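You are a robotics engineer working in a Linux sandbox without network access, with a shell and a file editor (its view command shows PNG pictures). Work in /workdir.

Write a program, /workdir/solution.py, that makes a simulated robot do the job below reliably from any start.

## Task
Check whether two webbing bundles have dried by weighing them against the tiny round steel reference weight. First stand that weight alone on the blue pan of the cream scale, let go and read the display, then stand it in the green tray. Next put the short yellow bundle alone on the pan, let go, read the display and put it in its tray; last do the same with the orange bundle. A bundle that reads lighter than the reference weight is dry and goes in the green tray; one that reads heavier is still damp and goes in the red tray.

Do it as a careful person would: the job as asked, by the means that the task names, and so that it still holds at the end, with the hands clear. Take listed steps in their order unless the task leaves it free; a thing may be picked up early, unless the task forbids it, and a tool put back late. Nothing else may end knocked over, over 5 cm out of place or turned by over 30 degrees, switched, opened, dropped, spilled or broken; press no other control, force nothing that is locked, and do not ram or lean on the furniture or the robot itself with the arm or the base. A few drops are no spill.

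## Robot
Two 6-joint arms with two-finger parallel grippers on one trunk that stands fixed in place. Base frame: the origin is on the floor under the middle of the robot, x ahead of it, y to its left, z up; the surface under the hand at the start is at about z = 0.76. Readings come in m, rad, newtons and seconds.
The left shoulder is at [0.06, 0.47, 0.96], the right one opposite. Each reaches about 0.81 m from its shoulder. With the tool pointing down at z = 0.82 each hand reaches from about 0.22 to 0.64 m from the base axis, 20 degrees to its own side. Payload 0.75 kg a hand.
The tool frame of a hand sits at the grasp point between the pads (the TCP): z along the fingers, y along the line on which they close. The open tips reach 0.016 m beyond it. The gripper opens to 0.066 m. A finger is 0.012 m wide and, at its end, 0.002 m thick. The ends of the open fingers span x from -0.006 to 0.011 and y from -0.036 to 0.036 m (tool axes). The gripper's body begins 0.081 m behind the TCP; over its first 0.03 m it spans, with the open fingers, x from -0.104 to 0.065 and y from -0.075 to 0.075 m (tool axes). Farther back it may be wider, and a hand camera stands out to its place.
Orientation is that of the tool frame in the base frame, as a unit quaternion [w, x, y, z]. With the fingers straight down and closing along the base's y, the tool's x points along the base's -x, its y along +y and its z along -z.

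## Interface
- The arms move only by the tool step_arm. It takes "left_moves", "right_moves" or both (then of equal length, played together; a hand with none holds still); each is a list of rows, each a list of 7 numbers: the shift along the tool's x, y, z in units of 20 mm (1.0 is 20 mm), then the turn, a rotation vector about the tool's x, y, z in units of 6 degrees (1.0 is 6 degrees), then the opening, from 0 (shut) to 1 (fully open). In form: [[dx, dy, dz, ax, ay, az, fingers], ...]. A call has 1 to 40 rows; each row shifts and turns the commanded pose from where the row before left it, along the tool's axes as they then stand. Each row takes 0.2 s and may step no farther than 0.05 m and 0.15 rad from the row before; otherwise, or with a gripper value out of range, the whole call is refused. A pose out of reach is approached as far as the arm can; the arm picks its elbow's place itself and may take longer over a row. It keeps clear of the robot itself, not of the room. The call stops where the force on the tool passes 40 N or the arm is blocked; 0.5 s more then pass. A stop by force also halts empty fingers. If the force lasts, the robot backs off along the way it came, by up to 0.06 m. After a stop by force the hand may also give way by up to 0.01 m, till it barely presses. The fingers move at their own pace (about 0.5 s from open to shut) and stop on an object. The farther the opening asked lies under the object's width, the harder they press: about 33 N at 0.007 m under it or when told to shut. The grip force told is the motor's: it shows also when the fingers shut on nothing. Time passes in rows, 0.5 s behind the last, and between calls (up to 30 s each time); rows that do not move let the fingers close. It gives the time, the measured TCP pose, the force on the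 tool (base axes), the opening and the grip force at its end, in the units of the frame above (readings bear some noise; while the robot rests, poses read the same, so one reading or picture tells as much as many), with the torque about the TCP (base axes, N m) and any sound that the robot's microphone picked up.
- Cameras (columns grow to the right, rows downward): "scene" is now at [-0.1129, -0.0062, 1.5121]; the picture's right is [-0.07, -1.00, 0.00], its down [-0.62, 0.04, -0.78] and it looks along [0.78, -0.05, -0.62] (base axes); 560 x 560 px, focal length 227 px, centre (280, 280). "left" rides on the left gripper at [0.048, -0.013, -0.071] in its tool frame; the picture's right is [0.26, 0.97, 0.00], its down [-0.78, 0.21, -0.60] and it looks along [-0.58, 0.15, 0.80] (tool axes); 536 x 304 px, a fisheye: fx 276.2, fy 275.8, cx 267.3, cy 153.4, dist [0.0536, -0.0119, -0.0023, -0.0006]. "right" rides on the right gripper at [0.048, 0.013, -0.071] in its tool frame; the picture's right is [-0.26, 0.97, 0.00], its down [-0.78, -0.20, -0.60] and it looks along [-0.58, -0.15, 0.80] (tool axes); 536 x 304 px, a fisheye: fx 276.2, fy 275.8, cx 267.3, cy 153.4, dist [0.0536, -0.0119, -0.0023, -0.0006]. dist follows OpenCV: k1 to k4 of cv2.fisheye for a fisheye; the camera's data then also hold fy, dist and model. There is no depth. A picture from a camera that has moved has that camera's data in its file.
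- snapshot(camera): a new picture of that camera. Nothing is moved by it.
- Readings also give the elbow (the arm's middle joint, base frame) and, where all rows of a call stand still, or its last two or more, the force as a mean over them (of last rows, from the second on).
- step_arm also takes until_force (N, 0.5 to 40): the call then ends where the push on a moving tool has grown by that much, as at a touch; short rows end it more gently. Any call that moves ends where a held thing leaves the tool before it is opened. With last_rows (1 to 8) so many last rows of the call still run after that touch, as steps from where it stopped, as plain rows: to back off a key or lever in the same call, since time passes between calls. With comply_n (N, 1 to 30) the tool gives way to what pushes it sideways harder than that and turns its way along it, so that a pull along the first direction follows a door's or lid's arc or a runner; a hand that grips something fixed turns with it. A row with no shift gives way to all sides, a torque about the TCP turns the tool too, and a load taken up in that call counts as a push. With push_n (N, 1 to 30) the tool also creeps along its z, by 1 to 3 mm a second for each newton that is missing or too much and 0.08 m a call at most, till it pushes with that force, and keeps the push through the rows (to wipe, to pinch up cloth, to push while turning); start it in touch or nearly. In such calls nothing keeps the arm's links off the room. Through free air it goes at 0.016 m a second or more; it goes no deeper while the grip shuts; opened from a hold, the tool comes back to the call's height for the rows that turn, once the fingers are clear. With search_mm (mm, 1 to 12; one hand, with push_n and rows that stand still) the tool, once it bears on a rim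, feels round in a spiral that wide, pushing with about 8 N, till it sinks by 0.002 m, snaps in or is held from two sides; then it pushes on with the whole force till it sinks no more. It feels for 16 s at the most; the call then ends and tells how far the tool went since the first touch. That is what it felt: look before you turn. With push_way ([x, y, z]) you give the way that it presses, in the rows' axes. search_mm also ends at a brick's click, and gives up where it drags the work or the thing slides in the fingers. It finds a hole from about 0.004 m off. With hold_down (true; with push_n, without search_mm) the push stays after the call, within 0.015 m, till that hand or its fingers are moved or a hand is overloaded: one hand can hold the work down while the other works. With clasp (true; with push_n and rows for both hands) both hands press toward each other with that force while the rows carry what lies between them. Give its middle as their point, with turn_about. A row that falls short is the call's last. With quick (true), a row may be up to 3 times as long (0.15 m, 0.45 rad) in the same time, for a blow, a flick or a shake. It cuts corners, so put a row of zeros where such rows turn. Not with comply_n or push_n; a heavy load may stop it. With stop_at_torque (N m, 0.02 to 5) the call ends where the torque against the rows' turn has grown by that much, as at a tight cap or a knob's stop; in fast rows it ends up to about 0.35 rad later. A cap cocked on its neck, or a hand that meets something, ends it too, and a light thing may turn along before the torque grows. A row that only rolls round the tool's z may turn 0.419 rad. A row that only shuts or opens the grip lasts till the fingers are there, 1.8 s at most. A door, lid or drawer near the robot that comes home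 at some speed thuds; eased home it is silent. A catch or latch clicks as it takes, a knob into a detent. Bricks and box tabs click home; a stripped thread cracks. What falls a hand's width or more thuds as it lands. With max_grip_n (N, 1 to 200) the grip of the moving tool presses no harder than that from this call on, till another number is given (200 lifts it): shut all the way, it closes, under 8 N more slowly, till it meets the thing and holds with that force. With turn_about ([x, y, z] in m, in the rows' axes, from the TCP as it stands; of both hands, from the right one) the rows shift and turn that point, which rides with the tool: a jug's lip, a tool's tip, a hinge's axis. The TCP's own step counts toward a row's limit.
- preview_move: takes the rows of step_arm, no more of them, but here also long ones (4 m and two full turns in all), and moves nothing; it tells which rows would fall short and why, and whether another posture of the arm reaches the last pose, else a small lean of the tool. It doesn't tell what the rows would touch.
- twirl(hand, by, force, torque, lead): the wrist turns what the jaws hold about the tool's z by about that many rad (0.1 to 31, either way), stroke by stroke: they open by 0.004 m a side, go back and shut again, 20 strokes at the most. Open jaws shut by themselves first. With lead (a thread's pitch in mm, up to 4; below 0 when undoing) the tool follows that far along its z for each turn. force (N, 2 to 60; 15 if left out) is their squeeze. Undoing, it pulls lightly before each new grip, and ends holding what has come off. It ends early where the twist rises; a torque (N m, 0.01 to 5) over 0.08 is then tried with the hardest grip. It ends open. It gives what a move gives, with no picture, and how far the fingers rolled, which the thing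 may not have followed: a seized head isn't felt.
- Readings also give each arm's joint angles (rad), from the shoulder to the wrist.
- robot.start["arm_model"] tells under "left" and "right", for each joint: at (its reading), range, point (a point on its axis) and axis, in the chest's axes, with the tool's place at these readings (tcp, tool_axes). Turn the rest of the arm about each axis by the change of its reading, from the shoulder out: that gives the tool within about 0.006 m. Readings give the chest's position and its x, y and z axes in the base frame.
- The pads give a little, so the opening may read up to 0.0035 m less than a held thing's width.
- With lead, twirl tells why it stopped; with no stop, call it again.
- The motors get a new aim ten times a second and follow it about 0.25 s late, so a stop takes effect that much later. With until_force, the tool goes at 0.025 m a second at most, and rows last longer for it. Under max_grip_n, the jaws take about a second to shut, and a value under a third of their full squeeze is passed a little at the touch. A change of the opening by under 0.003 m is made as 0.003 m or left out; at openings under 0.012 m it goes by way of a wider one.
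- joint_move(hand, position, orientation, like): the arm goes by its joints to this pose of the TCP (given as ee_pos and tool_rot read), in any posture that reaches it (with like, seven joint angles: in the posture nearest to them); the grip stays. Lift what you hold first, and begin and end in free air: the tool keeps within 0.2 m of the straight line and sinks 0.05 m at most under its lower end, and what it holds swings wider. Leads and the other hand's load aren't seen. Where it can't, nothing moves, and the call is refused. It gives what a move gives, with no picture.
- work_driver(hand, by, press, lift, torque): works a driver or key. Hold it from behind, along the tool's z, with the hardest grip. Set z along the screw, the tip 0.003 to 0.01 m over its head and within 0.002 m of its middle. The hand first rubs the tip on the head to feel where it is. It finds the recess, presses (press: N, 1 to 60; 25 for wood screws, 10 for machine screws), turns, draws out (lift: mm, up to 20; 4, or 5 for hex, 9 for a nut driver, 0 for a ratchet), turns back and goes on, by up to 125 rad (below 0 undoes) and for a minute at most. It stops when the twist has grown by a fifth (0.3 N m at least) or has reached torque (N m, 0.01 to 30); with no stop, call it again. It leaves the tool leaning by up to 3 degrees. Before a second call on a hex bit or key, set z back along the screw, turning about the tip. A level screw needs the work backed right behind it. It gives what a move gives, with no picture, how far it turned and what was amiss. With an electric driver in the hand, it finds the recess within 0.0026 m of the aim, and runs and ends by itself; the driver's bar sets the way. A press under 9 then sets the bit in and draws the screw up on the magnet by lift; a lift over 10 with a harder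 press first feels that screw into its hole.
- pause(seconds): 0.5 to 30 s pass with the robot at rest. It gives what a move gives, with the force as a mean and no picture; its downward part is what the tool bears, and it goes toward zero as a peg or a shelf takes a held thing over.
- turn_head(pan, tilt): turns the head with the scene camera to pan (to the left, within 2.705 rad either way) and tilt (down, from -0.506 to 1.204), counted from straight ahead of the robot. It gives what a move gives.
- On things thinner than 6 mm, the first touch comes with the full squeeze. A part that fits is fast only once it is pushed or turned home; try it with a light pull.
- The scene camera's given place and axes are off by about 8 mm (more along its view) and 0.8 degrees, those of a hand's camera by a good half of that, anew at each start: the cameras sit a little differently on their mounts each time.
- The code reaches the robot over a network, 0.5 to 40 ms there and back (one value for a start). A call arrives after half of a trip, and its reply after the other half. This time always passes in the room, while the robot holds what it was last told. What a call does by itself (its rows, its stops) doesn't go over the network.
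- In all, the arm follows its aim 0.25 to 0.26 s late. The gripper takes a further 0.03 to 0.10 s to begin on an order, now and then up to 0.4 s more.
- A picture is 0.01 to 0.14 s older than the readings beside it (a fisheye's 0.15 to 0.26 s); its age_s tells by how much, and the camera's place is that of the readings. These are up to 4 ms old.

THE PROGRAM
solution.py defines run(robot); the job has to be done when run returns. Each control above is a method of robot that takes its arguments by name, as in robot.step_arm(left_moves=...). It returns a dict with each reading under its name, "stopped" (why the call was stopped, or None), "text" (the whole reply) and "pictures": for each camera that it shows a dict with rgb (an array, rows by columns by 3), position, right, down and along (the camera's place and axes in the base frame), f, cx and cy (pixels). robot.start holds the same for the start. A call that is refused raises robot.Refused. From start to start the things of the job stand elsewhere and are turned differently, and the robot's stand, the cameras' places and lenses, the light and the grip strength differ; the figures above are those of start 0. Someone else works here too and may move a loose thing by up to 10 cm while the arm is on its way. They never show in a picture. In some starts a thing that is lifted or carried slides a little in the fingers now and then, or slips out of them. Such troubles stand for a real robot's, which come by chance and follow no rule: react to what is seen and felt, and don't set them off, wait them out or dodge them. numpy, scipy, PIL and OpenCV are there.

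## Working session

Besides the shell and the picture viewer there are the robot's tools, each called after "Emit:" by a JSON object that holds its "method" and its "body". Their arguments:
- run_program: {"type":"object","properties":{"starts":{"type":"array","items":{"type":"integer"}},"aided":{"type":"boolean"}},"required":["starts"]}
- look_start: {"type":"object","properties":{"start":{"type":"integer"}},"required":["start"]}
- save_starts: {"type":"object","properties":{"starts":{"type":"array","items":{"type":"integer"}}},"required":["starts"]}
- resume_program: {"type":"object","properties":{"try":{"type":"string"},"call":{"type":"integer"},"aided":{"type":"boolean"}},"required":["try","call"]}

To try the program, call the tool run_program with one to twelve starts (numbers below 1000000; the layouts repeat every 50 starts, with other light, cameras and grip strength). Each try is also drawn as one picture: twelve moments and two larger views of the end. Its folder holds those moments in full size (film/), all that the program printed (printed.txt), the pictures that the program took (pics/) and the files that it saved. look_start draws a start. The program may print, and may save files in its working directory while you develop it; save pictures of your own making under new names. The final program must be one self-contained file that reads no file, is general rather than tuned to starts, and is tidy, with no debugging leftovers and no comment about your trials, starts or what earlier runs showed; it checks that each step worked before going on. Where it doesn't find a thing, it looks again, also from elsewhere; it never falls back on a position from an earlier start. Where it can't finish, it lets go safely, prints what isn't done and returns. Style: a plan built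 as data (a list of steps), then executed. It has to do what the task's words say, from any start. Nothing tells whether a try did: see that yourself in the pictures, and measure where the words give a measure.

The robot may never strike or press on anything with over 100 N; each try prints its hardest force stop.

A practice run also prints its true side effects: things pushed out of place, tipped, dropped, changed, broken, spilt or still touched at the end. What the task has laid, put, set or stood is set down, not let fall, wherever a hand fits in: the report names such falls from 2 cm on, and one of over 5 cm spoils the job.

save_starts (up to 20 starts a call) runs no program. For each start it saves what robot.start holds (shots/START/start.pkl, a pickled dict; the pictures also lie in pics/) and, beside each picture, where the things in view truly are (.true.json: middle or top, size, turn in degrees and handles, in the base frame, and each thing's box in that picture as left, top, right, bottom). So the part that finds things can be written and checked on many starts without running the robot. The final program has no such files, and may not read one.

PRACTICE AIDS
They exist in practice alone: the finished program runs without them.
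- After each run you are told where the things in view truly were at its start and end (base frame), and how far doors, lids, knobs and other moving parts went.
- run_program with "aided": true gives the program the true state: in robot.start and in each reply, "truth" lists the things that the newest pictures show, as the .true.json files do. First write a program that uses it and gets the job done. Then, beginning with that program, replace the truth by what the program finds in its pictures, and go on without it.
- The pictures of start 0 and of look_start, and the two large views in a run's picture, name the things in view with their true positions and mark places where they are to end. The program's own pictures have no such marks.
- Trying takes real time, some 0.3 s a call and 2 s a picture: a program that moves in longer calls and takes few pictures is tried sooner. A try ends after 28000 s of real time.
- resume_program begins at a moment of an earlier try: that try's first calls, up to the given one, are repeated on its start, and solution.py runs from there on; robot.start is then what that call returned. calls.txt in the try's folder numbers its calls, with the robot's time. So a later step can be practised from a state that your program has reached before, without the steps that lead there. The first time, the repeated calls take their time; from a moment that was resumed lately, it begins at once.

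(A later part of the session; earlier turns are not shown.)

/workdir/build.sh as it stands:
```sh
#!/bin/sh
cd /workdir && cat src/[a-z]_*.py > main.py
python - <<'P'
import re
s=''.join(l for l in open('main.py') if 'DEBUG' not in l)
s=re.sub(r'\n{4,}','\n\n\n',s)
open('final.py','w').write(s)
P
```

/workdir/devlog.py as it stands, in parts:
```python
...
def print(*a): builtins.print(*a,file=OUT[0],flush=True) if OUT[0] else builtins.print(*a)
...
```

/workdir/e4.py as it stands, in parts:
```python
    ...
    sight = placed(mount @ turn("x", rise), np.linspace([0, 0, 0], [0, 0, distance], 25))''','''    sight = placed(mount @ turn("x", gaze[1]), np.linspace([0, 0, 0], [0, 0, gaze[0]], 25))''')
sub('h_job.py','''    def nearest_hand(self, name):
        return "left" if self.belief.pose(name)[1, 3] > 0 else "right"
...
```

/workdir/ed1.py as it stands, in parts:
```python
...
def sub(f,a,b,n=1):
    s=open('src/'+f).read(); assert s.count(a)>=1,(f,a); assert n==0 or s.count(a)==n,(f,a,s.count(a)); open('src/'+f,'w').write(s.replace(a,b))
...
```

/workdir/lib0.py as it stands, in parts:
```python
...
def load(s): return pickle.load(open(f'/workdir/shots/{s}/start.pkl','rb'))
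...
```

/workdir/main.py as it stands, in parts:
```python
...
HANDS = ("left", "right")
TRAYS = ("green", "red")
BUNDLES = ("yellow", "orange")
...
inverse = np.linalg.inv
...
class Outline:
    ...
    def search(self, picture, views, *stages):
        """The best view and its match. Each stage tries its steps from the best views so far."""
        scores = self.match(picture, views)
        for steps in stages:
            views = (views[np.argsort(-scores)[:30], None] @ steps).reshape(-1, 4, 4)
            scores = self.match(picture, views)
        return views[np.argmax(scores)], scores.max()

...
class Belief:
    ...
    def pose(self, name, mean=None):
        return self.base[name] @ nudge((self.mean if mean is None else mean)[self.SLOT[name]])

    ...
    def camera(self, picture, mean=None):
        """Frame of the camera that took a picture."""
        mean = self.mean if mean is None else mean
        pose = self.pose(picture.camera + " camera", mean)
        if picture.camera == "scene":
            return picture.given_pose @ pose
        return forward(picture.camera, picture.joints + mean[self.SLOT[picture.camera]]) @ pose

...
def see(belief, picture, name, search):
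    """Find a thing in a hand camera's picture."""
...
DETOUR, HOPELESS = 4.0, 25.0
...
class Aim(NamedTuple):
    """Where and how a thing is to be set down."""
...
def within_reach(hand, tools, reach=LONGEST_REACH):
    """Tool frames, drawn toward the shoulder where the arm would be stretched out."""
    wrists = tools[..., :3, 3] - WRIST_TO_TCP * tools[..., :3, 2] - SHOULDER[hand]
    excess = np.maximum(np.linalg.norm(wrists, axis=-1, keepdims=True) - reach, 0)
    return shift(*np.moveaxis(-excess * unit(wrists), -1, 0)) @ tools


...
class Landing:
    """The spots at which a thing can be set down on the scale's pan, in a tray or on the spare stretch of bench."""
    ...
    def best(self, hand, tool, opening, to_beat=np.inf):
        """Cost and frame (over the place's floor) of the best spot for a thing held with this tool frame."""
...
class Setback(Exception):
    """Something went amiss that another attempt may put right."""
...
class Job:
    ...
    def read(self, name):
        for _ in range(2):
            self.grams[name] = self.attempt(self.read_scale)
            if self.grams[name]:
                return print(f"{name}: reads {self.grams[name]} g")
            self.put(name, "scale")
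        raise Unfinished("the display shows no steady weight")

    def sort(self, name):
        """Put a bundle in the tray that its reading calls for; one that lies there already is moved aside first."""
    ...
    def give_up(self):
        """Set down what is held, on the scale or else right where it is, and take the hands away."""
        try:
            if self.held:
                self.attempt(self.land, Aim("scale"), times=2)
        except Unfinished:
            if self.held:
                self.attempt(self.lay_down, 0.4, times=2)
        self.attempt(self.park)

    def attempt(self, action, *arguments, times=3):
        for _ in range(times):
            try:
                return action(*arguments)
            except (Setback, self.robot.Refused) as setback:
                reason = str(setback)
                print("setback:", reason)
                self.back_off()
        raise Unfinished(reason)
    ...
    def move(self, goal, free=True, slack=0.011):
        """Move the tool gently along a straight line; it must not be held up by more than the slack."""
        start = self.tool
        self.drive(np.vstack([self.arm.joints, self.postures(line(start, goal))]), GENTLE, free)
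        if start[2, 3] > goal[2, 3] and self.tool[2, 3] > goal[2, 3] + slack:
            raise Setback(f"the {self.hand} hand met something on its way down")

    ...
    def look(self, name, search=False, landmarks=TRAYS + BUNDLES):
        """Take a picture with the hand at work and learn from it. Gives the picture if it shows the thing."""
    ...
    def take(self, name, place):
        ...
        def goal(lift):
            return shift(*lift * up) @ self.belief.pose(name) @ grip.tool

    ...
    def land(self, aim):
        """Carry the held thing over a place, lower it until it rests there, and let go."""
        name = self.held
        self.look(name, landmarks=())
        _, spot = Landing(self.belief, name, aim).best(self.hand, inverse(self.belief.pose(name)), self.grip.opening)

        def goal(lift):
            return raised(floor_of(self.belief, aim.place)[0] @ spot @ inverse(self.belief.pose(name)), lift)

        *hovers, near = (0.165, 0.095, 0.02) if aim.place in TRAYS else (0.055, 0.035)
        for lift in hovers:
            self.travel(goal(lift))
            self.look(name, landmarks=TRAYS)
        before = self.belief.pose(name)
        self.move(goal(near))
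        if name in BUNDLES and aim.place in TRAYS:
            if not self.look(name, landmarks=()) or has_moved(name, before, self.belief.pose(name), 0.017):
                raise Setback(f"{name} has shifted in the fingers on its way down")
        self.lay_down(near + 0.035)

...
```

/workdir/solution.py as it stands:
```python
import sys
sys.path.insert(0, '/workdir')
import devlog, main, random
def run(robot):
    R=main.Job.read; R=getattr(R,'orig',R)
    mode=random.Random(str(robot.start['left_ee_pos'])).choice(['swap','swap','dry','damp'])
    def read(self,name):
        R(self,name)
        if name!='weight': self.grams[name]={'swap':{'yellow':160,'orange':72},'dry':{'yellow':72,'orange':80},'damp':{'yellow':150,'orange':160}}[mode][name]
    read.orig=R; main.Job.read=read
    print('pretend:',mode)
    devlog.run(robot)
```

View /workdir/v/m.png

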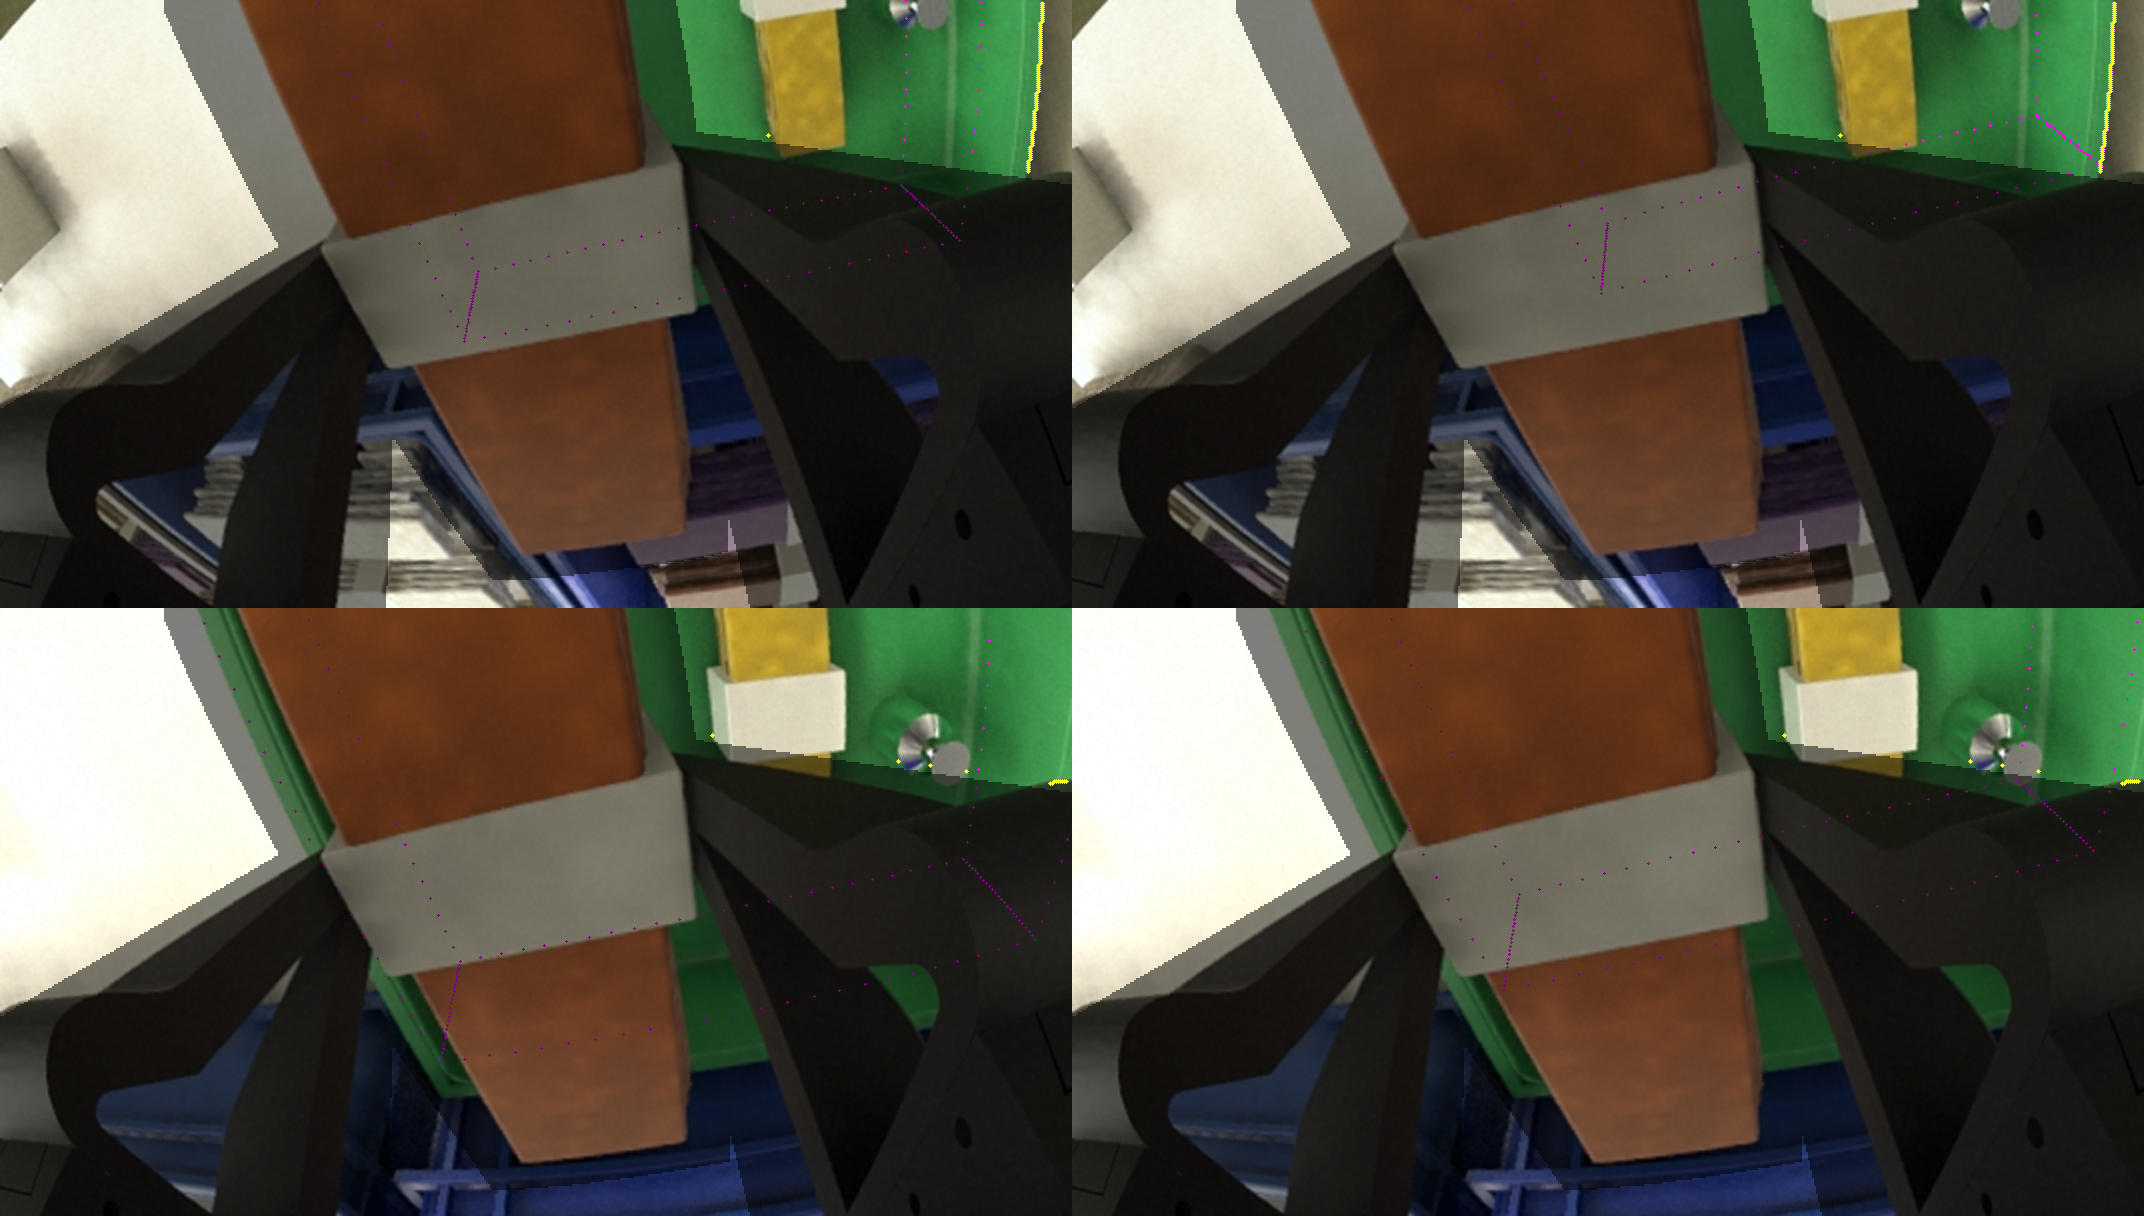

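```bash
cd /workdir; sed -n 52,125p src/b_geom.py; python - <<'P'
import re,glob,numpy as np
# horizontal miss of the last move before a landing, in ordinary runs
E=[];T=[]
for f in sorted(glob.glob('runs/02[3-8]*/dev.txt')):
    L=open(f).read().split('\n')
    for i,l in enumerate(L):
        if 'let go' in l and 'touch' in L[i-1]:
            m=[x for x in L[i-4:i] if ' move ' in x]
            if m:
                e=np.array(re.search(r'err \[(.*?)\]',m[-1]).group(1).split(),float); E.append((np.hypot(*e[:2]),f,i))
            k=[x for x in L[i-6:i] if 'true-err' in x]
            if k:
                e=np.array(re.search(r'true-err \[(.*?)\]',k[-1]).group(1).split(),float); T.append((np.hypot(*e[:2]).round(1),k[-1].split()[2],re.search(r'thing \[(.*?)\]',l).group(1),f))
E.sort(reverse=True); print(len(E),[(round(a,1),b,c) for a,b,c in E[:8]])
T.sort(reverse=True); print(len(T)); [print(t) for t in T[:14]]
P
```

```text
def span(half, step):
    """Evenly spaced values from -half to half, with zero among them."""
    return np.linspace(-half, half, 2 * int(np.ceil(half / step)) + 1)


def in_workspace(points):
    return np.all((points[..., :2] > WORKSPACE[0]) & (points[..., :2] < WORKSPACE[1]), axis=-1)


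def pointing(heading, tilt):
    """Tool orientation that points down, with the tips leaning by tilt toward the heading."""
    return turn("z", heading) @ turn("y", np.pi - tilt)


def forward(hand, joints):
    """Tool frames for joint angles. Both arms count their angles the way the right one does."""
    q = np.moveaxis(joints, -1, 0)
    elbow = shift(*SHOULDER[hand]) @ turn("z", q[0]) @ turn("y", q[1]) @ shift(*UPPER_ARM)
    wrist = elbow @ turn("y", q[2]) @ shift(z=FOREARM)
    return wrist @ turn("z", q[3]) @ turn("y", q[4]) @ turn("z", q[5]) @ shift(z=WRIST_TO_TCP)


def joints_for(hand, tools):
    """Joint angles for tool frames; the elbow is straight where they are out of reach."""
    x, y, z = np.moveaxis(tools[..., :3, 3] - WRIST_TO_TCP * tools[..., :3, 2] - SHOULDER[hand], -1, 0)
    upper, crook = np.linalg.norm(UPPER_ARM), np.arctan2(UPPER_ARM[0], UPPER_ARM[2])
    bend = np.arccos(np.clip((x * x + y * y + z * z - upper ** 2 - FOREARM ** 2) / (2 * upper * FOREARM), -1, 1))
    waist = np.arctan2(y, x)
    lean = np.arctan2(np.hypot(x, y), z) - np.arctan2(FOREARM * np.sin(bend), upper + FOREARM * np.cos(bend))
    rest = turn("y", -lean - bend) @ turn("z", -waist) @ tools
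    return np.stack([waist, lean - crook, bend + crook, np.arctan2(rest[..., 1, 2], rest[..., 0, 2]),
                     np.arccos(np.clip(rest[..., 2, 2], -1, 1)), np.arctan2(rest[..., 2, 1], -rest[..., 2, 0])], -1)


def box_points(low, high, step):
    """Points all through a box."""
    return grid(*(np.linspace(a, b, 2 + int((b - a) / step)) for a, b in zip(low, high)))


def box_edges(low, high, step=0.012):
    """Points along the twelve edges of a box."""
    points = box_points(low, high, step)
    return points[(np.isclose(points, low) | np.isclose(points, high)).sum(1) >= 2]


def bounds(size):
    return size * [-0.5, -0.5, 0], size * [0.5, 0.5, 1]


def middle_of(name, poses):
    return placed(poses, SIZE[name][None] * [0, 0, 0.5])[..., 0, :]


def posture(name, on_side):
    """A thing's frame over the spot where it rests. On its side, the weight has its knob toward +x."""
    if not on_side:
        return np.eye(4)
    if name == "weight":
        return shift(-RIM[1] / 2, 0, RIM[0]) @ turn("y", np.pi / 2) @ turn("z", np.pi)
    return shift(0, SIZE[name][2] / 2, SIZE[name][1] / 2) @ turn("x", np.pi / 2)


def section(name, on_side):
    """Width and height of a thing as it rests."""
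    _, width, height = SIZE[name]
    return (width, height) if not on_side else (width, width) if name == "weight" else (height, width)


def finger_points(opening, side):
    """Points along the edges of one finger, in the tool frame."""
    z = np.linspace(FINGER_CUTS[0, 0], FINGER_CUTS[-1, 0], 16)
    low, high, thickness = (np.interp(-z, -FINGER_CUTS[:, 0], FINGER_CUTS[:, k]) for k in (1, 2, 3))
    return np.vstack([np.c_[x, side * (opening / 2 + y), z] for x in (low, high) for y in (0 * z, thickness)])
292 [(np.float64(77.8), 'runs/028_start10/dev.txt', 306), (np.float64(4.1), 'runs/023_start21/dev.txt', 115), (np.float64(3.6), 'runs/026_start6/dev.txt', 82), (np.float64(3.6), 'runs/027_start12/dev.txt', 364), (np.float64(3.5), 'runs/025_start47/dev.txt', 58), (np.float64(3.3), 'runs/025_start43/dev.txt', 103), (np.float64(3.2), 'runs/025_start49/dev.txt', 61), (np.float64(3.1), 'runs/023_start21/dev.txt', 82)]
292
(np.float64(33.4), 'orange', ' 0.447 -0.577  0.761', 'runs/028_start10/dev.txt')
(np.float64(27.4), 'orange', '0.472 0.009 0.865', 'runs/028_start10/dev.txt')
(np.float64(22.2), 'weight', ' 0.536 -0.009  0.864', 'runs/025_start37/dev.txt')
(np.float64(20.6), 'orange', '0.583 0.13  0.866', 'runs/028_start10/dev.txt')
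(np.float64(20.0), 'yellow', '0.561 0.012 0.865', 'runs/025_start36/dev.txt')
(np.float64(19.9), 'orange', '0.577 0.072 0.865', 'runs/025_start36/dev.txt')
(np.float64(19.6), 'orange', '0.581 0.135 0.865', 'runs/023_start32/dev.txt')
(np.float64(19.5), 'orange', '0.581 0.082 0.865', 'runs/023_start24/dev.txt')
(np.float64(19.3), 'orange', '0.51  0.023 0.865', 'runs/028_start10/dev.txt')
(np.float64(18.6), 'orange', '0.579 0.134 0.865', 'runs/025_start47/dev.txt')
(np.float64(17.9), 'weight', ' 0.53  -0.006  0.864', 'runs/025_start49/dev.txt')
(np.float64(17.9), 'orange', ' 0.444 -0.291  0.766', 'runs/028_start9/dev.txt')
(np.float64(17.6), 'orange', '0.583 0.033 0.864', 'runs/026_start6/dev.txt')
(np.float64(17.2), 'yellow', '0.501 0.02  0.865', 'runs/028_start9/dev.txt')
```

```bash
cd /workdir; rm -rf src_ctx11; cp -r src src_ctx11; python - <<'P'
from ed1 import *
sub('h_job.py','''        if self.held:
            return self.land(Aim("scale", HANDS, self.grip.aim.on_side))
        self.take(name, place)
        self.land(self.grip.aim)
        self.detours[self.grip.aim] += 1
''','''        if self.held:
            aim = self.refuge()
        else:
            self.take(name, place)
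            aim = self.grip.aim
        self.detours[aim] += 1
        self.land(aim)

    def refuge(self):
        """Where the held thing is best set down after a setback, as it now sits in the fingers."""
        on_side, tool = self.grip.aim.on_side, inverse(self.belief.pose(self.held))
        aims = {Aim("scale", HANDS, on_side): 0.0, Aim("bench", HANDS, on_side): 2 * DETOUR, self.grip.aim: DETOUR}
        return min(aims, key=lambda aim: aims[aim] + DETOUR * self.detours[aim]
                   + Landing(self.belief, self.held, aim).best(self.hand, tool, self.grip.opening)[0])
''',1)
sub('h_job.py','''            self.look(name, landmarks=TRAYS)
        before = self.belief.pose(name)
        self.move(goal(near))
''','''            self.look(name, landmarks=TRAYS + tuple(other for other in BUNDLES if self.homes.get(other) == aim.place))
        before = self.belief.pose(name)
        if np.linalg.norm((within_reach(self.hand, goal(0)) - goal(0))[:3, 3]) > 0.015:
            raise Setback(f"the {self.hand} arm does not reach the spot for {name}")
        self.move(goal(near))
''',1)
sub('h_job.py','''        """Set down what is held, on the scale or else right where it is, and take the hands away."""
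        try:
            if self.held:
                self.attempt(self.land, Aim("scale"), times=2)
''','''        """Set down what is held, where that is easiest or else right where it is, and take the hands away."""
        try:
            if self.held:
                self.attempt(self.land, self.refuge(), times=2)
''',1)
P
./build.sh; cat > /tmp/q.py <<'P'
import sys; sys.path.insert(0,'/workdir')
import pickle,glob,devlog,main
from main import *
L=pickle.load(open('/workdir/runs/028_start10/log.pkl','rb'))
for i,n,pl in ((114,'orange','green'),(51,'yellow','green')):
    b=L[i]['b']; tool=inverse(b.pose(n))
    for aim in (Aim('scale',HANDS),Aim('bench',HANDS),Aim(pl)): print(n,aim,Landing(b,n,aim).best('right',tool,.066)[0])
b=L[112]['b0']; p=L[112]['p']; r=see(b,p,'yellow',False); print(r and r.camera(p)[:3,3]-b.camera(p)[:3,3])
b=L[111]['b0']; p=L[111]['p']; b=see(b,p,'green',False); r=see(b,p,'yellow',False); print(r and r.camera(p)[:3,3]-b.camera(p)[:3,3])
P
python /tmp/q.py; grep -n "calls\|^4[12][0-9]" runs/028_start10/calls.txt | sed -n 1,22p | cut -c1-120
```

```text
orange Aim(place='scale', takers=('left', 'right'), on_side=False) 36.97483402516316
orange Aim(place='bench', takers=('left', 'right'), on_side=False) 0.3175601696902196
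orange Aim(place='green', takers=(), on_side=False) 4.346637192096742
yellow Aim(place='scale', takers=('left', 'right'), on_side=False) 0.9664661090511781
yellow Aim(place='bench', takers=('left', 'right'), on_side=False) 0.37248174963784064
yellow Aim(place='green', takers=(), on_side=False) 0.7624774355183973
None
None
410:410 759.1 s snapshot
411:411 760.9 s step_arm
412:412 761.0 s snapshot
413:413 763.0 s step_arm
414:414 764.7 s step_arm
415:415 766.6 s step_arm
416:416 769.0 s step_arm
417:417 769.0 s snapshot
418:418 776.6 s step_arm
419:419 776.6 s snapshot
420:420 780.4 s step_arm
421:421 780.4 s snapshot
422:422 784.1 s step_arm
423:423 784.1 s snapshot
424:424 788.0 s step_arm
425:425 788.8 s joint_move
426:426 788.8 s snapshot
427:427 797.9 s step_arm
428:428 800.4 s step_arm
429:429 800.4 s snapshot
```

```bash
cd /workdir; python - <<'P'
from ed1 import *
sub('h_job.py','''landmarks=TRAYS + tuple(other for other in BUNDLES if self.homes.get(other) == aim.place))''','''landmarks=TRAYS)''',1)
P
./build.sh; diff main.py final.py; sed -n 200,460p src/e_see.py
```

```text
872d871
<     DEBUG.append((name[0], reach, round(float(match), 2), bool(white)))
905d903
<             DEBUG.append(("sc", round(cost), round(float(match), 2), round(float(score), 2), round(np.degrees(np.arctan2(*result.pose(name)[2, 1:3])))))
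984d981
<     DEBUG.append((reach, round(float(match), 2)))
1044d1040
<     DEBUG.append(("side", round(float(match), 2), round(float(ripple(picture, found[None])[0]), 2)))
1079,1081d1074
< 
< 
< DEBUG = []
                                  for lines in ([(1, 3)], [(5, 7)], others)))
    in_view = ~behind_fingers(belief, picture)
    return outline.part(picture.sample(np.float32(in_view), picture.project(placed(view, outline.points))[None])[0] > 0.9)


def steps_around(view, pixel, turns):
    """Small steps from a view: by a pixel sideways, along the line of sight, and by these turns."""
    x, y, toward = grid(span(pixel, pixel), span(pixel, pixel), span(0.015, 0.005)).T
    offsets = np.c_[x, y, 0 * x] + toward[:, None] * unit(inverse(view)[:3, 3])
    return (shift(*offsets.T)[:, None] @ turns).reshape(-1, 4, 4)


def settle(belief, picture, name, found, fit):
    """Fit a thing that a search has found. If it cannot be where it was believed to be, it has been moved."""
    if belief.knows(name):
        result, cost, share = fit(belief)
        if share >= 0.5 and (cost < SURPRISE or belief.holder[name]):
            return result
        if belief.holder[name]:
            return None
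    leaning = belief.leaning[name]
    spread = Belief.ASKEW if leaning else Belief.SHIFTED
    result, _, share = fit(belief.supposing(name, belief.camera(picture) @ found, spread, leaning))
    return result if share >= 0.5 else None


def fit_band(belief, picture, name, reach, yaws):
    """Fit a bundle's band within a reach, along the bundle, of where it is believed to be. Gives belief and match."""
    on_side = belief.on_side[name]
    top = inverse(posture(name, on_side)) @ shift(z=section(name, on_side)[1])
    view, outline = belief.view(picture, name) @ top, band_outline(belief, picture, name)
    distance = np.linalg.norm(view[:3, 3])
    if len(outline.points) < 25 or distance > HAND_SIGHT:
        return None, 0.0
    pixel = distance / picture.focal[0]
    x, y, toward, yaw = grid(span(reach, 2 * pixel), span(0.014, 3 * pixel), [-0.09, 0, 0.09], yaws).T
    offsets = np.c_[x, y, 0 * x] + toward[:, None] * inverse(view)[:3, 3]
    twist, pitch, roll = grid(span(0.04, 0.04), span(0.15, 0.075) if belief.holder[name] else [0.0],
                              span(0.2, 0.1) if belief.leaning[name] else [0.0]).T
    face, match = outline.moved(inverse(top)).search(
        picture, view @ shift(*offsets.T) @ turn("z", yaw),
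        steps_around(view, pixel, turn("z", twist) @ turn("y", pitch) @ turn("x", roll)))
    on, beside = (picture.project(placed(face, grid(xs, span(0.01, 0.005), [0.0])))
                  for xs in (span(0.009, 0.003), [-0.04, -0.03, -0.02, 0.02, 0.03, 0.04]))
    on, beside = on[None, picture.shows(on)], beside[None, picture.shows(beside)]
    if not on.size or not beside.size:
        return None, 0.0
    (_, saturation, value), webbing = (np.median(picture.sample(picture.hsv, pixels)[0], axis=0) for pixels in (on, beside))
    white = saturation < 80 and value > 0.6 * webbing[2]
    sheen = belief.holder[name] and webbing[1] > saturation + 25  # seen along its top, a held bundle looks pale
    DEBUG.append((name[0], reach, round(float(match), 2), bool(white)))
    if match < 0.5 or not white or not (sheen or picture.sample(picture.coloured(name), beside).mean() > 0.25):
        return None, 0.0
    found = face @ inverse(top)
    return settle(belief, picture, name, found, lambda prior: see_outline(prior, picture, name, outline, found, 0.8)), match


def layering(belief, picture, name):
    """How much more a bundle is streaked on its narrow faces, where its layers show, than on its broad ones."""
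    view = belief.view(picture, name) @ shift(z=SIZE[name][2] / 2)
    eye, half = inverse(view)[:3, 3], np.array(SHOWN[name][:3]) / 2
    narrow = grid([-0.7, -0.5, -0.3, 0.3, 0.5, 0.7], [1.0], span(0.8, 0.1))
    streaks = [Outline(face * half * np.sign(eye), 0 * face + [1, 0, 0]).match(picture, view[None])[0] - 0.2
               for face in (narrow, narrow[:, [0, 2, 1]])]
    shown = np.maximum(np.abs(eye) - half, 1e-6)[1:] * half[:0:-1]
    return (shown * streaks) @ [1, -1] / shown.sum()


def find_leaning(belief, picture, name):
    """Find a bundle however it is pitched and rolled: roughly by the rim of its colour, then by its band."""
    fits = []
    for patch in islice(patches(belief, picture, name), 1):
        level = belief.level(rectangle_round(belief, picture, patch, TABLE_Z + 0.06)[:3, 3])
        middle = rectangle_round(belief, picture, patch, min(level + 0.05, LEVEL["scale"] + 0.02))
        for pitch, roll in grid(span(0.6, 0.6), np.arange(4) * np.pi / 4):
            pose = middle @ turn("y", pitch) @ turn("x", roll) @ shift(z=-SIZE[name][2] / 2)
            fits.append(fit_box(belief.supposing(name, pose, Belief.ASKEW, leaning=True), picture, name, patch))
    best, best_score = None, 0.4
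    for rough, cost in sorted((fit for fit in fits if fit[0]), key=lambda fit: fit[1])[:6]:
        result, match = fit_band(rough, picture, name, 0.016, [0.0])
        if result:
            on_edge = abs(np.prod(result.pose(name)[2, 1:3]))
            score = match + layering(result, picture, name) - 0.02 * cost - 0.25 * on_edge
            DEBUG.append(("sc", round(cost), round(float(match), 2), round(float(score), 2), round(np.degrees(np.arctan2(*result.pose(name)[2, 1:3])))))
            if score > best_score:
                best, best_score = result, score
    return best


def see_bundle(belief, picture, name, search):
    """Find a bundle from close by its band: where it is believed to be or, with a search, wherever its colour shows."""
    result = fit_band(belief, picture, name, 0.016, span(0.08, 0.08))[0] if belief.knows(name) else None
    if search and not result:
        fits = (fit_band(guess, picture, name, 0.065, span(0.16, 0.08))[0] for _, guess in guesses(belief, picture, name))
        result = next(filter(None, fits), None)
    if search and not (result and see_box(result, picture, name, search=False)):
        result = find_leaning(belief, picture, name) or result
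    if result and result.leaning[name] and not result.holder[name]:
        level = result.supposing(name, result.pose(name), Belief.GLIMPSED)
        if np.abs(placed(level.pose(name), CORNERS[name]) - placed(result.pose(name), CORNERS[name])).max() < 0.022:
            return fit_band(level, picture, name, 0.016, span(0.08, 0.08))[0] or result
    return result


def crate_mask(belief, picture):
    scale = picture.hull(placed(belief.view(picture, "scale"), EDGES["scale"]), 5)
    return (cv2.dilate(picture.coloured("blue"), np.ones((5, 5))) > 0) & ~scale & ~behind_hand(belief, picture)


def find_clutter(belief, picture):
    """Least and greatest x and y of the gear beside the work, and of the blue crates in the scene picture."""
    crates = crate_mask(belief, picture)
    count, labels = cv2.connectedComponents(cv2.dilate(crates.astype(np.uint8), np.ones((7, 7))))
    edge = min(belief.pose(name)[1, 3] for name in TRAYS) - FREE_BESIDE_TRAY
    areas = [[(WORKSPACE[0, 0], edge - 0.4), (WORKSPACE[1, 0], edge)]]
    for k in range(1, count):
        spots = belief.on_level(picture, pixels_of(crates & (labels == k)), TABLE_Z)
        spots = spots[in_workspace(spots), :2]
        if len(spots) > 300:
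            areas.append(np.percentile(spots, [0.5, 99.5], axis=0))
    return np.array(areas)


def see_crates(belief, picture):
    """Bring the crates' fronts forward to where a hand camera, from before them, shows their foot."""
    spots = belief.on_level(picture, pixels_of(crate_mask(belief, picture)), TABLE_Z)[:, :2]
    result = belief.copy()
    for low, high in result.clutter[1:]:
        near = np.all((spots > low - [0.025, 0]) & (spots < high), axis=1)
        if near.sum() > 2000 and belief.camera(picture)[0, 3] < low[0] - 0.04:
            low[0] = min(low[0], np.percentile(spots[near, 0], 1))
    return result


def dark_spots(belief, picture):
    """Places where the scene picture has a small dark spot on the bare table, as the weight makes, likeliest first."""
    whiteness = picture.smooth.min(2)
    dip = cv2.morphologyEx(whiteness, cv2.MORPH_BLACKHAT, np.ones((9, 9))) * (np.ptp(picture.smooth, axis=2) < 45)
    dip = cv2.GaussianBlur(dip, (0, 0), 1.2)
    peaks = pixels_of((dip == cv2.dilate(dip, np.ones((7, 7)))) & (dip > 8))
    angles = np.linspace(0, 2 * np.pi, 16, endpoint=False)
    around = picture.sample(whiteness, peaks[:, None] + 8 * np.c_[np.cos(angles), np.sin(angles)])
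    scores = picture.sample(dip, peaks[None])[0] * np.median(around, axis=1) ** 2
    spots, indices = belief.resting_at(picture, "weight", peaks, 0.02)
    bare = spots[:, 2] < TABLE_Z + 0.001
    return list(spots[bare][np.argsort(-scores[indices[bare]])])


def facing(views):
    """The turns about their own z that bring the x axes of these frames toward the camera."""
    toward = inverse(views)[..., :3, 3]
    return turn("z", np.arctan2(toward[..., 1], toward[..., 0]))


def fit_weight(belief, picture, reach, least_match):
    """Fit the upright weight's rims within a reach of where it is believed to be."""
    view = belief.view(picture, "weight")
    if unit(inverse(view)[:3, 3])[2] < 0.45:
        return None
    pixel = np.linalg.norm(view[:3, 3]) / picture.focal[0]
    x, y = grid(span(reach, 2 * pixel), span(reach, 2 * pixel)).T
    found, match = WEIGHT_TOP.moved(facing(view)).search(picture, view @ shift(x, y), steps_around(view, pixel, np.eye(4)))
    DEBUG.append((reach, round(float(match), 2)))
    if match < least_match:
        return None
    rims = WEIGHT_RIMS.moved(facing(found))
    return settle(belief, picture, "weight", found, lambda prior: see_outline(prior, picture, "weight", rims, found, 0.8))


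def every_other_pixel(picture):
    return grid(*(np.arange(0, size, 2) for size in picture.size))


def find_upright_weight(belief, picture):
    spots, _ = belief.resting_at(picture, "weight", every_other_pixel(picture), 0.03)
    if not len(spots):
        return None
    camera = belief.camera(picture)
    views = inverse(camera) @ shift(*spots.T)
    found, _ = WEIGHT_TOP.search(picture, views @ facing(views))
    return fit_weight(belief.supposing("weight", camera @ found), picture, 0.004, 0.4)


def ripple(picture, views):
    """For views of the weight, how strongly its flank is streaked light and dark, as a share of white."""
    grey = picture.sample(picture.smooth, picture.project(placed(views, WEIGHT_FLANK))).min(-1)
    steps = np.diff(grey.reshape(len(views), -1, 6), axis=1)
    rising, falling = (np.maximum(way * steps.mean(2) - steps.std(2), 0).sum(1) for way in (1, -1))
    return np.minimum(rising, falling) / np.percentile(picture.smooth.min(2), 90)


def toppled_views(belief, picture):
    """Views of the weight on its side, wherever the picture has grey streaks; it lies along them, either way round."""
    camera, pixels = belief.camera(picture), every_other_pixel(picture)
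    grey = cv2.blur(np.float32((picture.hsv[..., 1] < 70) & ~behind_fingers(belief, picture)), (9, 9))
    field = cv2.GaussianBlur(picture.edge_field, (0, 0), 5)
    pixels = pixels[((grey > 0.6) & (np.linalg.norm(field, axis=2) > 0.1))[pixels[:, 1], pixels[:, 0]]]
    spots, indices = belief.resting_at(picture, "weight", pixels, RIM[0])
    steep = unit(camera[:3, 3] - spots)[:, 2] > 0.6
    spots, pixels = spots[steep], pixels[indices[steep]]
    across = np.arctan2(*field[pixels[:, 1], pixels[:, 0]].T[::-1]) / 2
    along = belief.on_level(picture, pixels + np.c_[-np.sin(across), np.cos(across)], spots[:, 2] + RIM[0]) - spots
    yaws = np.arctan2(along[:, 1], along[:, 0]) + [[0], [np.pi]]
    return (inverse(camera) @ shift(*spots.T) @ turn("z", yaws) @ posture("weight", True)).reshape(-1, 4, 4)


def find_toppled_weight(belief, picture):
    """Find the weight on its side. Seen nearly end on, it is taken to point the way it was believed to."""
    views, known = toppled_views(belief, picture), belief.knows("weight") and belief.toppled("weight")
    if known:
        end_on = np.abs(np.sum(unit(views[:, :3, 3]) * views[:, :3, 2], axis=1)) > 0.45
        views = views[~end_on | (views[:, :3, 2] @ belief.view(picture, "weight")[:3, 2] > 0)]
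    views = views @ facing(views)
    views = views[ripple(picture, views) > 0.08] if len(views) else views
    if not len(views):
        return None
    body = shift(z=RIM[1] / 2)
    stages = []
    for toward, aside, yaw in ((0.012, 0.0007, 0.06), (0.004, 0.0004, 0.025)):
        x, y, z, angle = grid(span(2 * toward, toward), span(aside, aside), span(aside, aside), span(2 * yaw, yaw)).T
        stages.append(body @ shift(x, y, z) @ turn("x", angle) @ inverse(body))
    found, match = WEIGHT_SIDE.search(picture, views, *stages)
    DEBUG.append(("side", round(float(match), 2), round(float(ripple(picture, found[None])[0]), 2)))
    if match < 0.26 or ripple(picture, found[None])[0] < 0.25:
        return None
    ends = np.array([[0, 0, FOOT[1]], [0, 0, KNOB[1]]])

    def fit(prior):
        seen = picture.project(placed(found, ends))
        return *prior.refined(picture, "weight", lambda view: (picture.project(placed(view, ends)) - seen).ravel(),
                              2.0, (200, 100, 100)), 1.0

    if not known:
        belief = belief.supposing("weight", belief.camera(picture) @ found)
    return settle(belief, picture, "weight", found, fit)


def see_weight(belief, picture, search):
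    """Find the weight: as and where it is believed to be or, with a search, elsewhere and either way up."""
    if not belief.knows("weight"):
        result = None
    elif belief.on_side["weight"] and not belief.holder["weight"]:
        result = find_toppled_weight(belief, picture)
    else:
        result = fit_weight(belief, picture, 0.02, 0.34)
    if result or not search:
        return result
    return find_upright_weight(belief, picture) or find_toppled_weight(belief, picture)


def see(belief, picture, name, search):
    """Find a thing in a hand camera's picture."""
    if name == "scale":
        return see_display(belief, picture)
    if name == "weight":
        return see_weight(belief, picture, search)
    return (see_box if name in TRAYS else see_bundle)(belief, picture, name, search)


DEBUG = []
```

```bash
cd /workdir; sed -n 1,52p src/b_geom.py; sed -n 1,172p src/c_pic.py; python -m pyflakes final.py 2>&1 | head; awk 'length>125' final.py | wc -l; grep -n -i "open(\|pickle\|truth\|start [0-9]\|trial\|earlier\|/workdir\|debug" final.py
```

```text
# ------------------------------------------------------------------ frames and kinematics

inverse = np.linalg.inv


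def shift(x=0.0, y=0.0, z=0.0):
    """Frames that are only shifted; the arguments may be arrays."""
    frames = np.zeros(np.broadcast(x, y, z).shape + (4, 4)) + np.eye(4)
    frames[..., 0, 3], frames[..., 1, 3], frames[..., 2, 3] = x, y, z
    return frames


def turn(axis, angle):
    """Frames that are only turned about "x", "y" or "z"; the angle may be an array."""
    i, j = {"x": (1, 2), "y": (2, 0), "z": (0, 1)}[axis]
    frames = np.zeros(np.shape(angle) + (4, 4)) + np.eye(4)
    frames[..., i, i] = frames[..., j, j] = np.cos(angle)
    frames[..., j, i], frames[..., i, j] = np.sin(angle), -np.sin(angle)
    return frames


def frame(position, axes):
    result = shift(*position)
    result[:3, :3] = axes
    return result


def nudge(step):
    """The frame reached by a shift and a rotation vector."""
    return frame(step[:3], cv2.Rodrigues(np.array(step[3:], float))[0])


def step_between(a, b):
    """The shift and rotation vector, in the axes of frame a, that lead to frame b."""
    step = inverse(a) @ b
    return np.r_[step[:3, 3], Rotation.from_matrix(step[:3, :3]).as_rotvec()]


def placed(frames, points):
    return points @ np.swapaxes(frames[..., :3, :3], -1, -2) + frames[..., None, :3, 3]


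def unit(vectors):
    return vectors / np.maximum(np.linalg.norm(vectors, axis=-1, keepdims=True), 1e-12)


def grid(*axes):
    return np.stack(np.meshgrid(*axes, indexing="ij"), -1).reshape(-1, len(axes))




# ------------------------------------------------------------------ pictures

class Picture:
    """One picture with its lens, and the posture of the arm that took it."""

    def __init__(self, camera, data, joints=None, opening=None):
        self.camera, self.joints, self.opening = camera, joints, opening
        self.rgb = np.ascontiguousarray(data["rgb"], np.uint8)
        axes = Rotation.from_matrix(np.array([data["right"], data["down"], data["along"]]).T).as_matrix()
        self.given_pose = frame(data["position"], axes)
        self.focal = np.array([data["f"], data.get("fy", data["f"])])
        self.centre = np.array([data["cx"], data["cy"]])
        self.bulge = np.r_[np.array(data["dist"])[::-1], 1.0] if data.get("model") == "fisheye" else None
        self.size = np.array(self.rgb.shape[1::-1])

    def project(self, points):
        """Pixels of points in the camera's frame."""
        if self.bulge is None:
            return self.centre + self.focal * points[..., :2] / np.maximum(points[..., 2:], 1e-6)
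        radius = np.maximum(np.linalg.norm(points[..., :2], axis=-1, keepdims=True), 1e-9)
        angle = np.minimum(np.arctan2(radius, points[..., 2:]), 1.5)
        return self.centre + self.focal * points[..., :2] * angle * np.polyval(self.bulge, angle ** 2) / radius

    def rays(self, pixels):
        """Unit directions of pixels in the camera's frame."""
        flat = (pixels - self.centre) / self.focal
        if self.bulge is None:
            return unit(np.c_[flat, np.ones(len(flat))])
        angle = radius = np.linalg.norm(flat, axis=1)
        for _ in range(6):
            angle = radius / np.polyval(self.bulge, angle ** 2)
        return np.c_[unit(flat) * np.sin(angle)[:, None], np.cos(angle)]

    def shows(self, pixels, margin=2):
        return np.all((pixels >= margin) & (pixels <= self.size - 1 - margin), axis=-1)

    @staticmethod
    def sample(image, pixels):
        """Values of an image at a table (rows by columns by 2) of pixels; zero outside."""
        pixels = np.clip(pixels, -9, 9999).astype(np.float32)
        return cv2.remap(image, pixels[..., 0], pixels[..., 1], cv2.INTER_LINEAR)

    @cached_property
    def smooth(self):
        return cv2.GaussianBlur(self.rgb.astype(np.float32), (0, 0), 0.7)

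    @cached_property
    def hsv(self):
        return cv2.cvtColor(self.smooth, cv2.COLOR_RGB2HSV) * np.float32([1, 255, 1])

    def coloured(self, name):
        """Mask of a colour, centred on the hue that its most vivid pixels have in this light."""
        hue, leeway, least_saturation = COLOUR[name]
        off = (self.hsv[..., 0] - hue + 180) % 360 - 180
        strong = (self.hsv[..., 1] > least_saturation) & (self.hsv[..., 2] > 40)
        vividness = cv2.erode(np.ptp(self.smooth, axis=2) * (strong & (np.abs(off) < leeway)), np.ones((3, 3)))
        vivid = vividness > max(0.75 * vividness.max(), 80)
        if vivid.sum() > 20:
            off = off - np.median(off[vivid])
        if name in BUNDLES:  # overexposure turns their hue toward yellow
            off = off - np.clip(off, 0, 12) * (self.hsv[..., 2] > 250)
        return cv2.morphologyEx((strong & (np.abs(off) < leeway)).astype(np.uint8), cv2.MORPH_OPEN, np.ones((3, 3)))

    def hull(self, points, margin=0):
        """Mask of the convex hull of points in the camera's frame, grown by a margin in pixels."""
        mask = np.zeros(self.rgb.shape[:2], np.uint8)
        corners = cv2.convexHull(np.round(np.clip(self.project(points), -3000, 3000)).astype(np.int32))
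        return cv2.dilate(cv2.fillConvexPoly(mask, corners, 1), np.ones((2 * margin + 1,) * 2)) > 0

    @cached_property
    def _gradients(self):
        """Colour gradients as a doubled-angle vector, their squared size, and the size that grain alone gives."""
        gx, gy = (cv2.Sobel(self.smooth, cv2.CV_32F, *order) / 8 for order in ((1, 0), (0, 1)))
        xx, yy, xy = (gx * gx).sum(2), (gy * gy).sum(2), (gx * gy).sum(2)
        return np.dstack([xx - yy, 2 * xy]), xx + yy, float(np.sqrt(np.percentile(xx + yy, 30)))

    @property
    def grain(self):
        return max(self._gradients[2], 0.6)

    @cached_property
    def edge_field(self):
        """Direction of the edges as a doubled-angle vector whose length nears 1 on a clear edge."""
        doubled, power, _ = self._gradients
        return doubled / (power + (5 * self.grain) ** 2)[..., None]


class Outline:
    """Sharp edges of a thing, as points with a direction, in the thing's frame. They may fall into groups."""

    def __init__(self, points, directions, groups=0):
        self.points, self.directions, self.groups = points, unit(directions), groups + np.zeros(len(points), int)

    @classmethod
    def of_groups(cls, *parts):
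        whole = sum(parts[1:], parts[0])
        return cls(whole.points, whole.directions, np.repeat(range(len(parts)), [len(part.points) for part in parts]))

    @classmethod
    def of_lines(cls, lines, spacing):
        points, directions = [], []
        for a, b in lines:
            count = max(4, round(np.linalg.norm(b - a) / spacing))
            points += [a + (b - a) * (k + 0.5) / count for k in range(count)]
            directions += [b - a] * count
        return cls(np.array(points), np.array(directions))

    @classmethod
    def of_polygons(cls, polygons, spacing):
        return cls.of_lines([line for p in polygons for line in zip(p, np.roll(p, 1, axis=0))], spacing)

    @classmethod
    def of_ring(cls, ring, arc, count):
        """The part of a ring (radius, height) round the z axis that lies within an arc to either side of +x."""
        angles = arc * np.linspace(-0.95, 0.95, count)
        x, y = np.cos(angles), np.sin(angles)
        return cls(np.c_[ring[0] * x, ring[0] * y, ring[1] + 0 * x], np.c_[-y, x, 0 * x])

    @classmethod
    def of_streaks(cls, low, high, angles, count):
        """Lines that run from one ring to another, at these angles from +x."""
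        angles, shares = grid(angles, (np.arange(count) + 0.5) / count).T
        a, b = (np.c_[radius * np.cos(angles), radius * np.sin(angles), z + 0 * angles] for radius, z in (low, high))
        return cls(a + (b - a) * shares[:, None], b - a)

    def __add__(self, other):
        return Outline(np.vstack([self.points, other.points]), np.vstack([self.directions, other.directions]))

    def moved(self, pose):
        return Outline(placed(pose, self.points), self.directions @ pose[:3, :3].T, self.groups)

    def part(self, chosen):
        return Outline(self.points[chosen], self.directions[chosen], self.groups[chosen])

    def seen(self, picture, views):
        """Pixels and normals of the edges, for frames of the thing in the camera's frame."""
        pixels = picture.project(placed(views, self.points))
        along = unit(picture.project(placed(views, self.points + 1e-4 * self.directions)) - pixels)
        return pixels, along[..., ::-1] * [-1, 1]

    def match(self, picture, views):
        """For each of many views, how well the picture has every group of these edges: 0 by chance, 1 at best."""
        members, scores = self.groups[:, None] == np.unique(self.groups), []
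        for batch in np.array_split(views, len(views) // 4000 + 1):
            pixels, normals = self.seen(picture, batch)
            field, (nx, ny) = picture.sample(picture.edge_field, pixels), np.moveaxis(normals, -1, 0)
            scores.append((field[..., 0] * (nx * nx - ny * ny) + field[..., 1] * 2 * nx * ny) @ members / members.sum(0))
        return np.exp(np.log(np.maximum(np.vstack(scores), 0.01)).mean(1))

    def search(self, picture, views, *stages):
        """The best view and its match. Each stage tries its steps from the best views so far."""
        scores = self.match(picture, views)
        for steps in stages:
            views = (views[np.argsort(-scores)[:30], None] @ steps).reshape(-1, 4, 4)
            scores = self.match(picture, views)
        return views[np.argmax(scores)], scores.max()

    def misfit(self, picture, view, reach):
        """Pair the edges with those in the picture; gives their distances in pixels as a function of the view."""
        pixels, normals = self.seen(picture, view)
        offsets = span(reach, 0.2)
        probes = pixels[:, None] + offsets[:, None] * normals[:, None]
        contrast = np.linalg.norm(picture.sample(picture.smooth, probes + normals[:, None])
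                                  - picture.sample(picture.smooth, probes - normals[:, None]), axis=-1)
        best = np.argmax(contrast * (1 - 0.3 * (offsets / reach) ** 2), axis=1)
        found = pixels + offsets[best, None] * normals
        clear = ((contrast.max(1) > 7 * picture.grain) & (np.abs(offsets[best]) < reach - 0.1)
                 & picture.shows(pixels, reach + 2))
        points, found, normals = self.points[clear], found[clear], normals[clear]
        return lambda view: ((picture.project(placed(view, points)) - found) * normals).sum(1)
python3.13: No module named pyflakes
0
```

```bash
cd /workdir; cp final.py solution.py; python -c "import ast;ast.parse(open('solution.py').read());import solution;print(len(open('solution.py').readlines()))"; md5sum solution.py
```

```text
1969
4d00d913dbdda9e0b3cbecf5f585738c  solution.py
```

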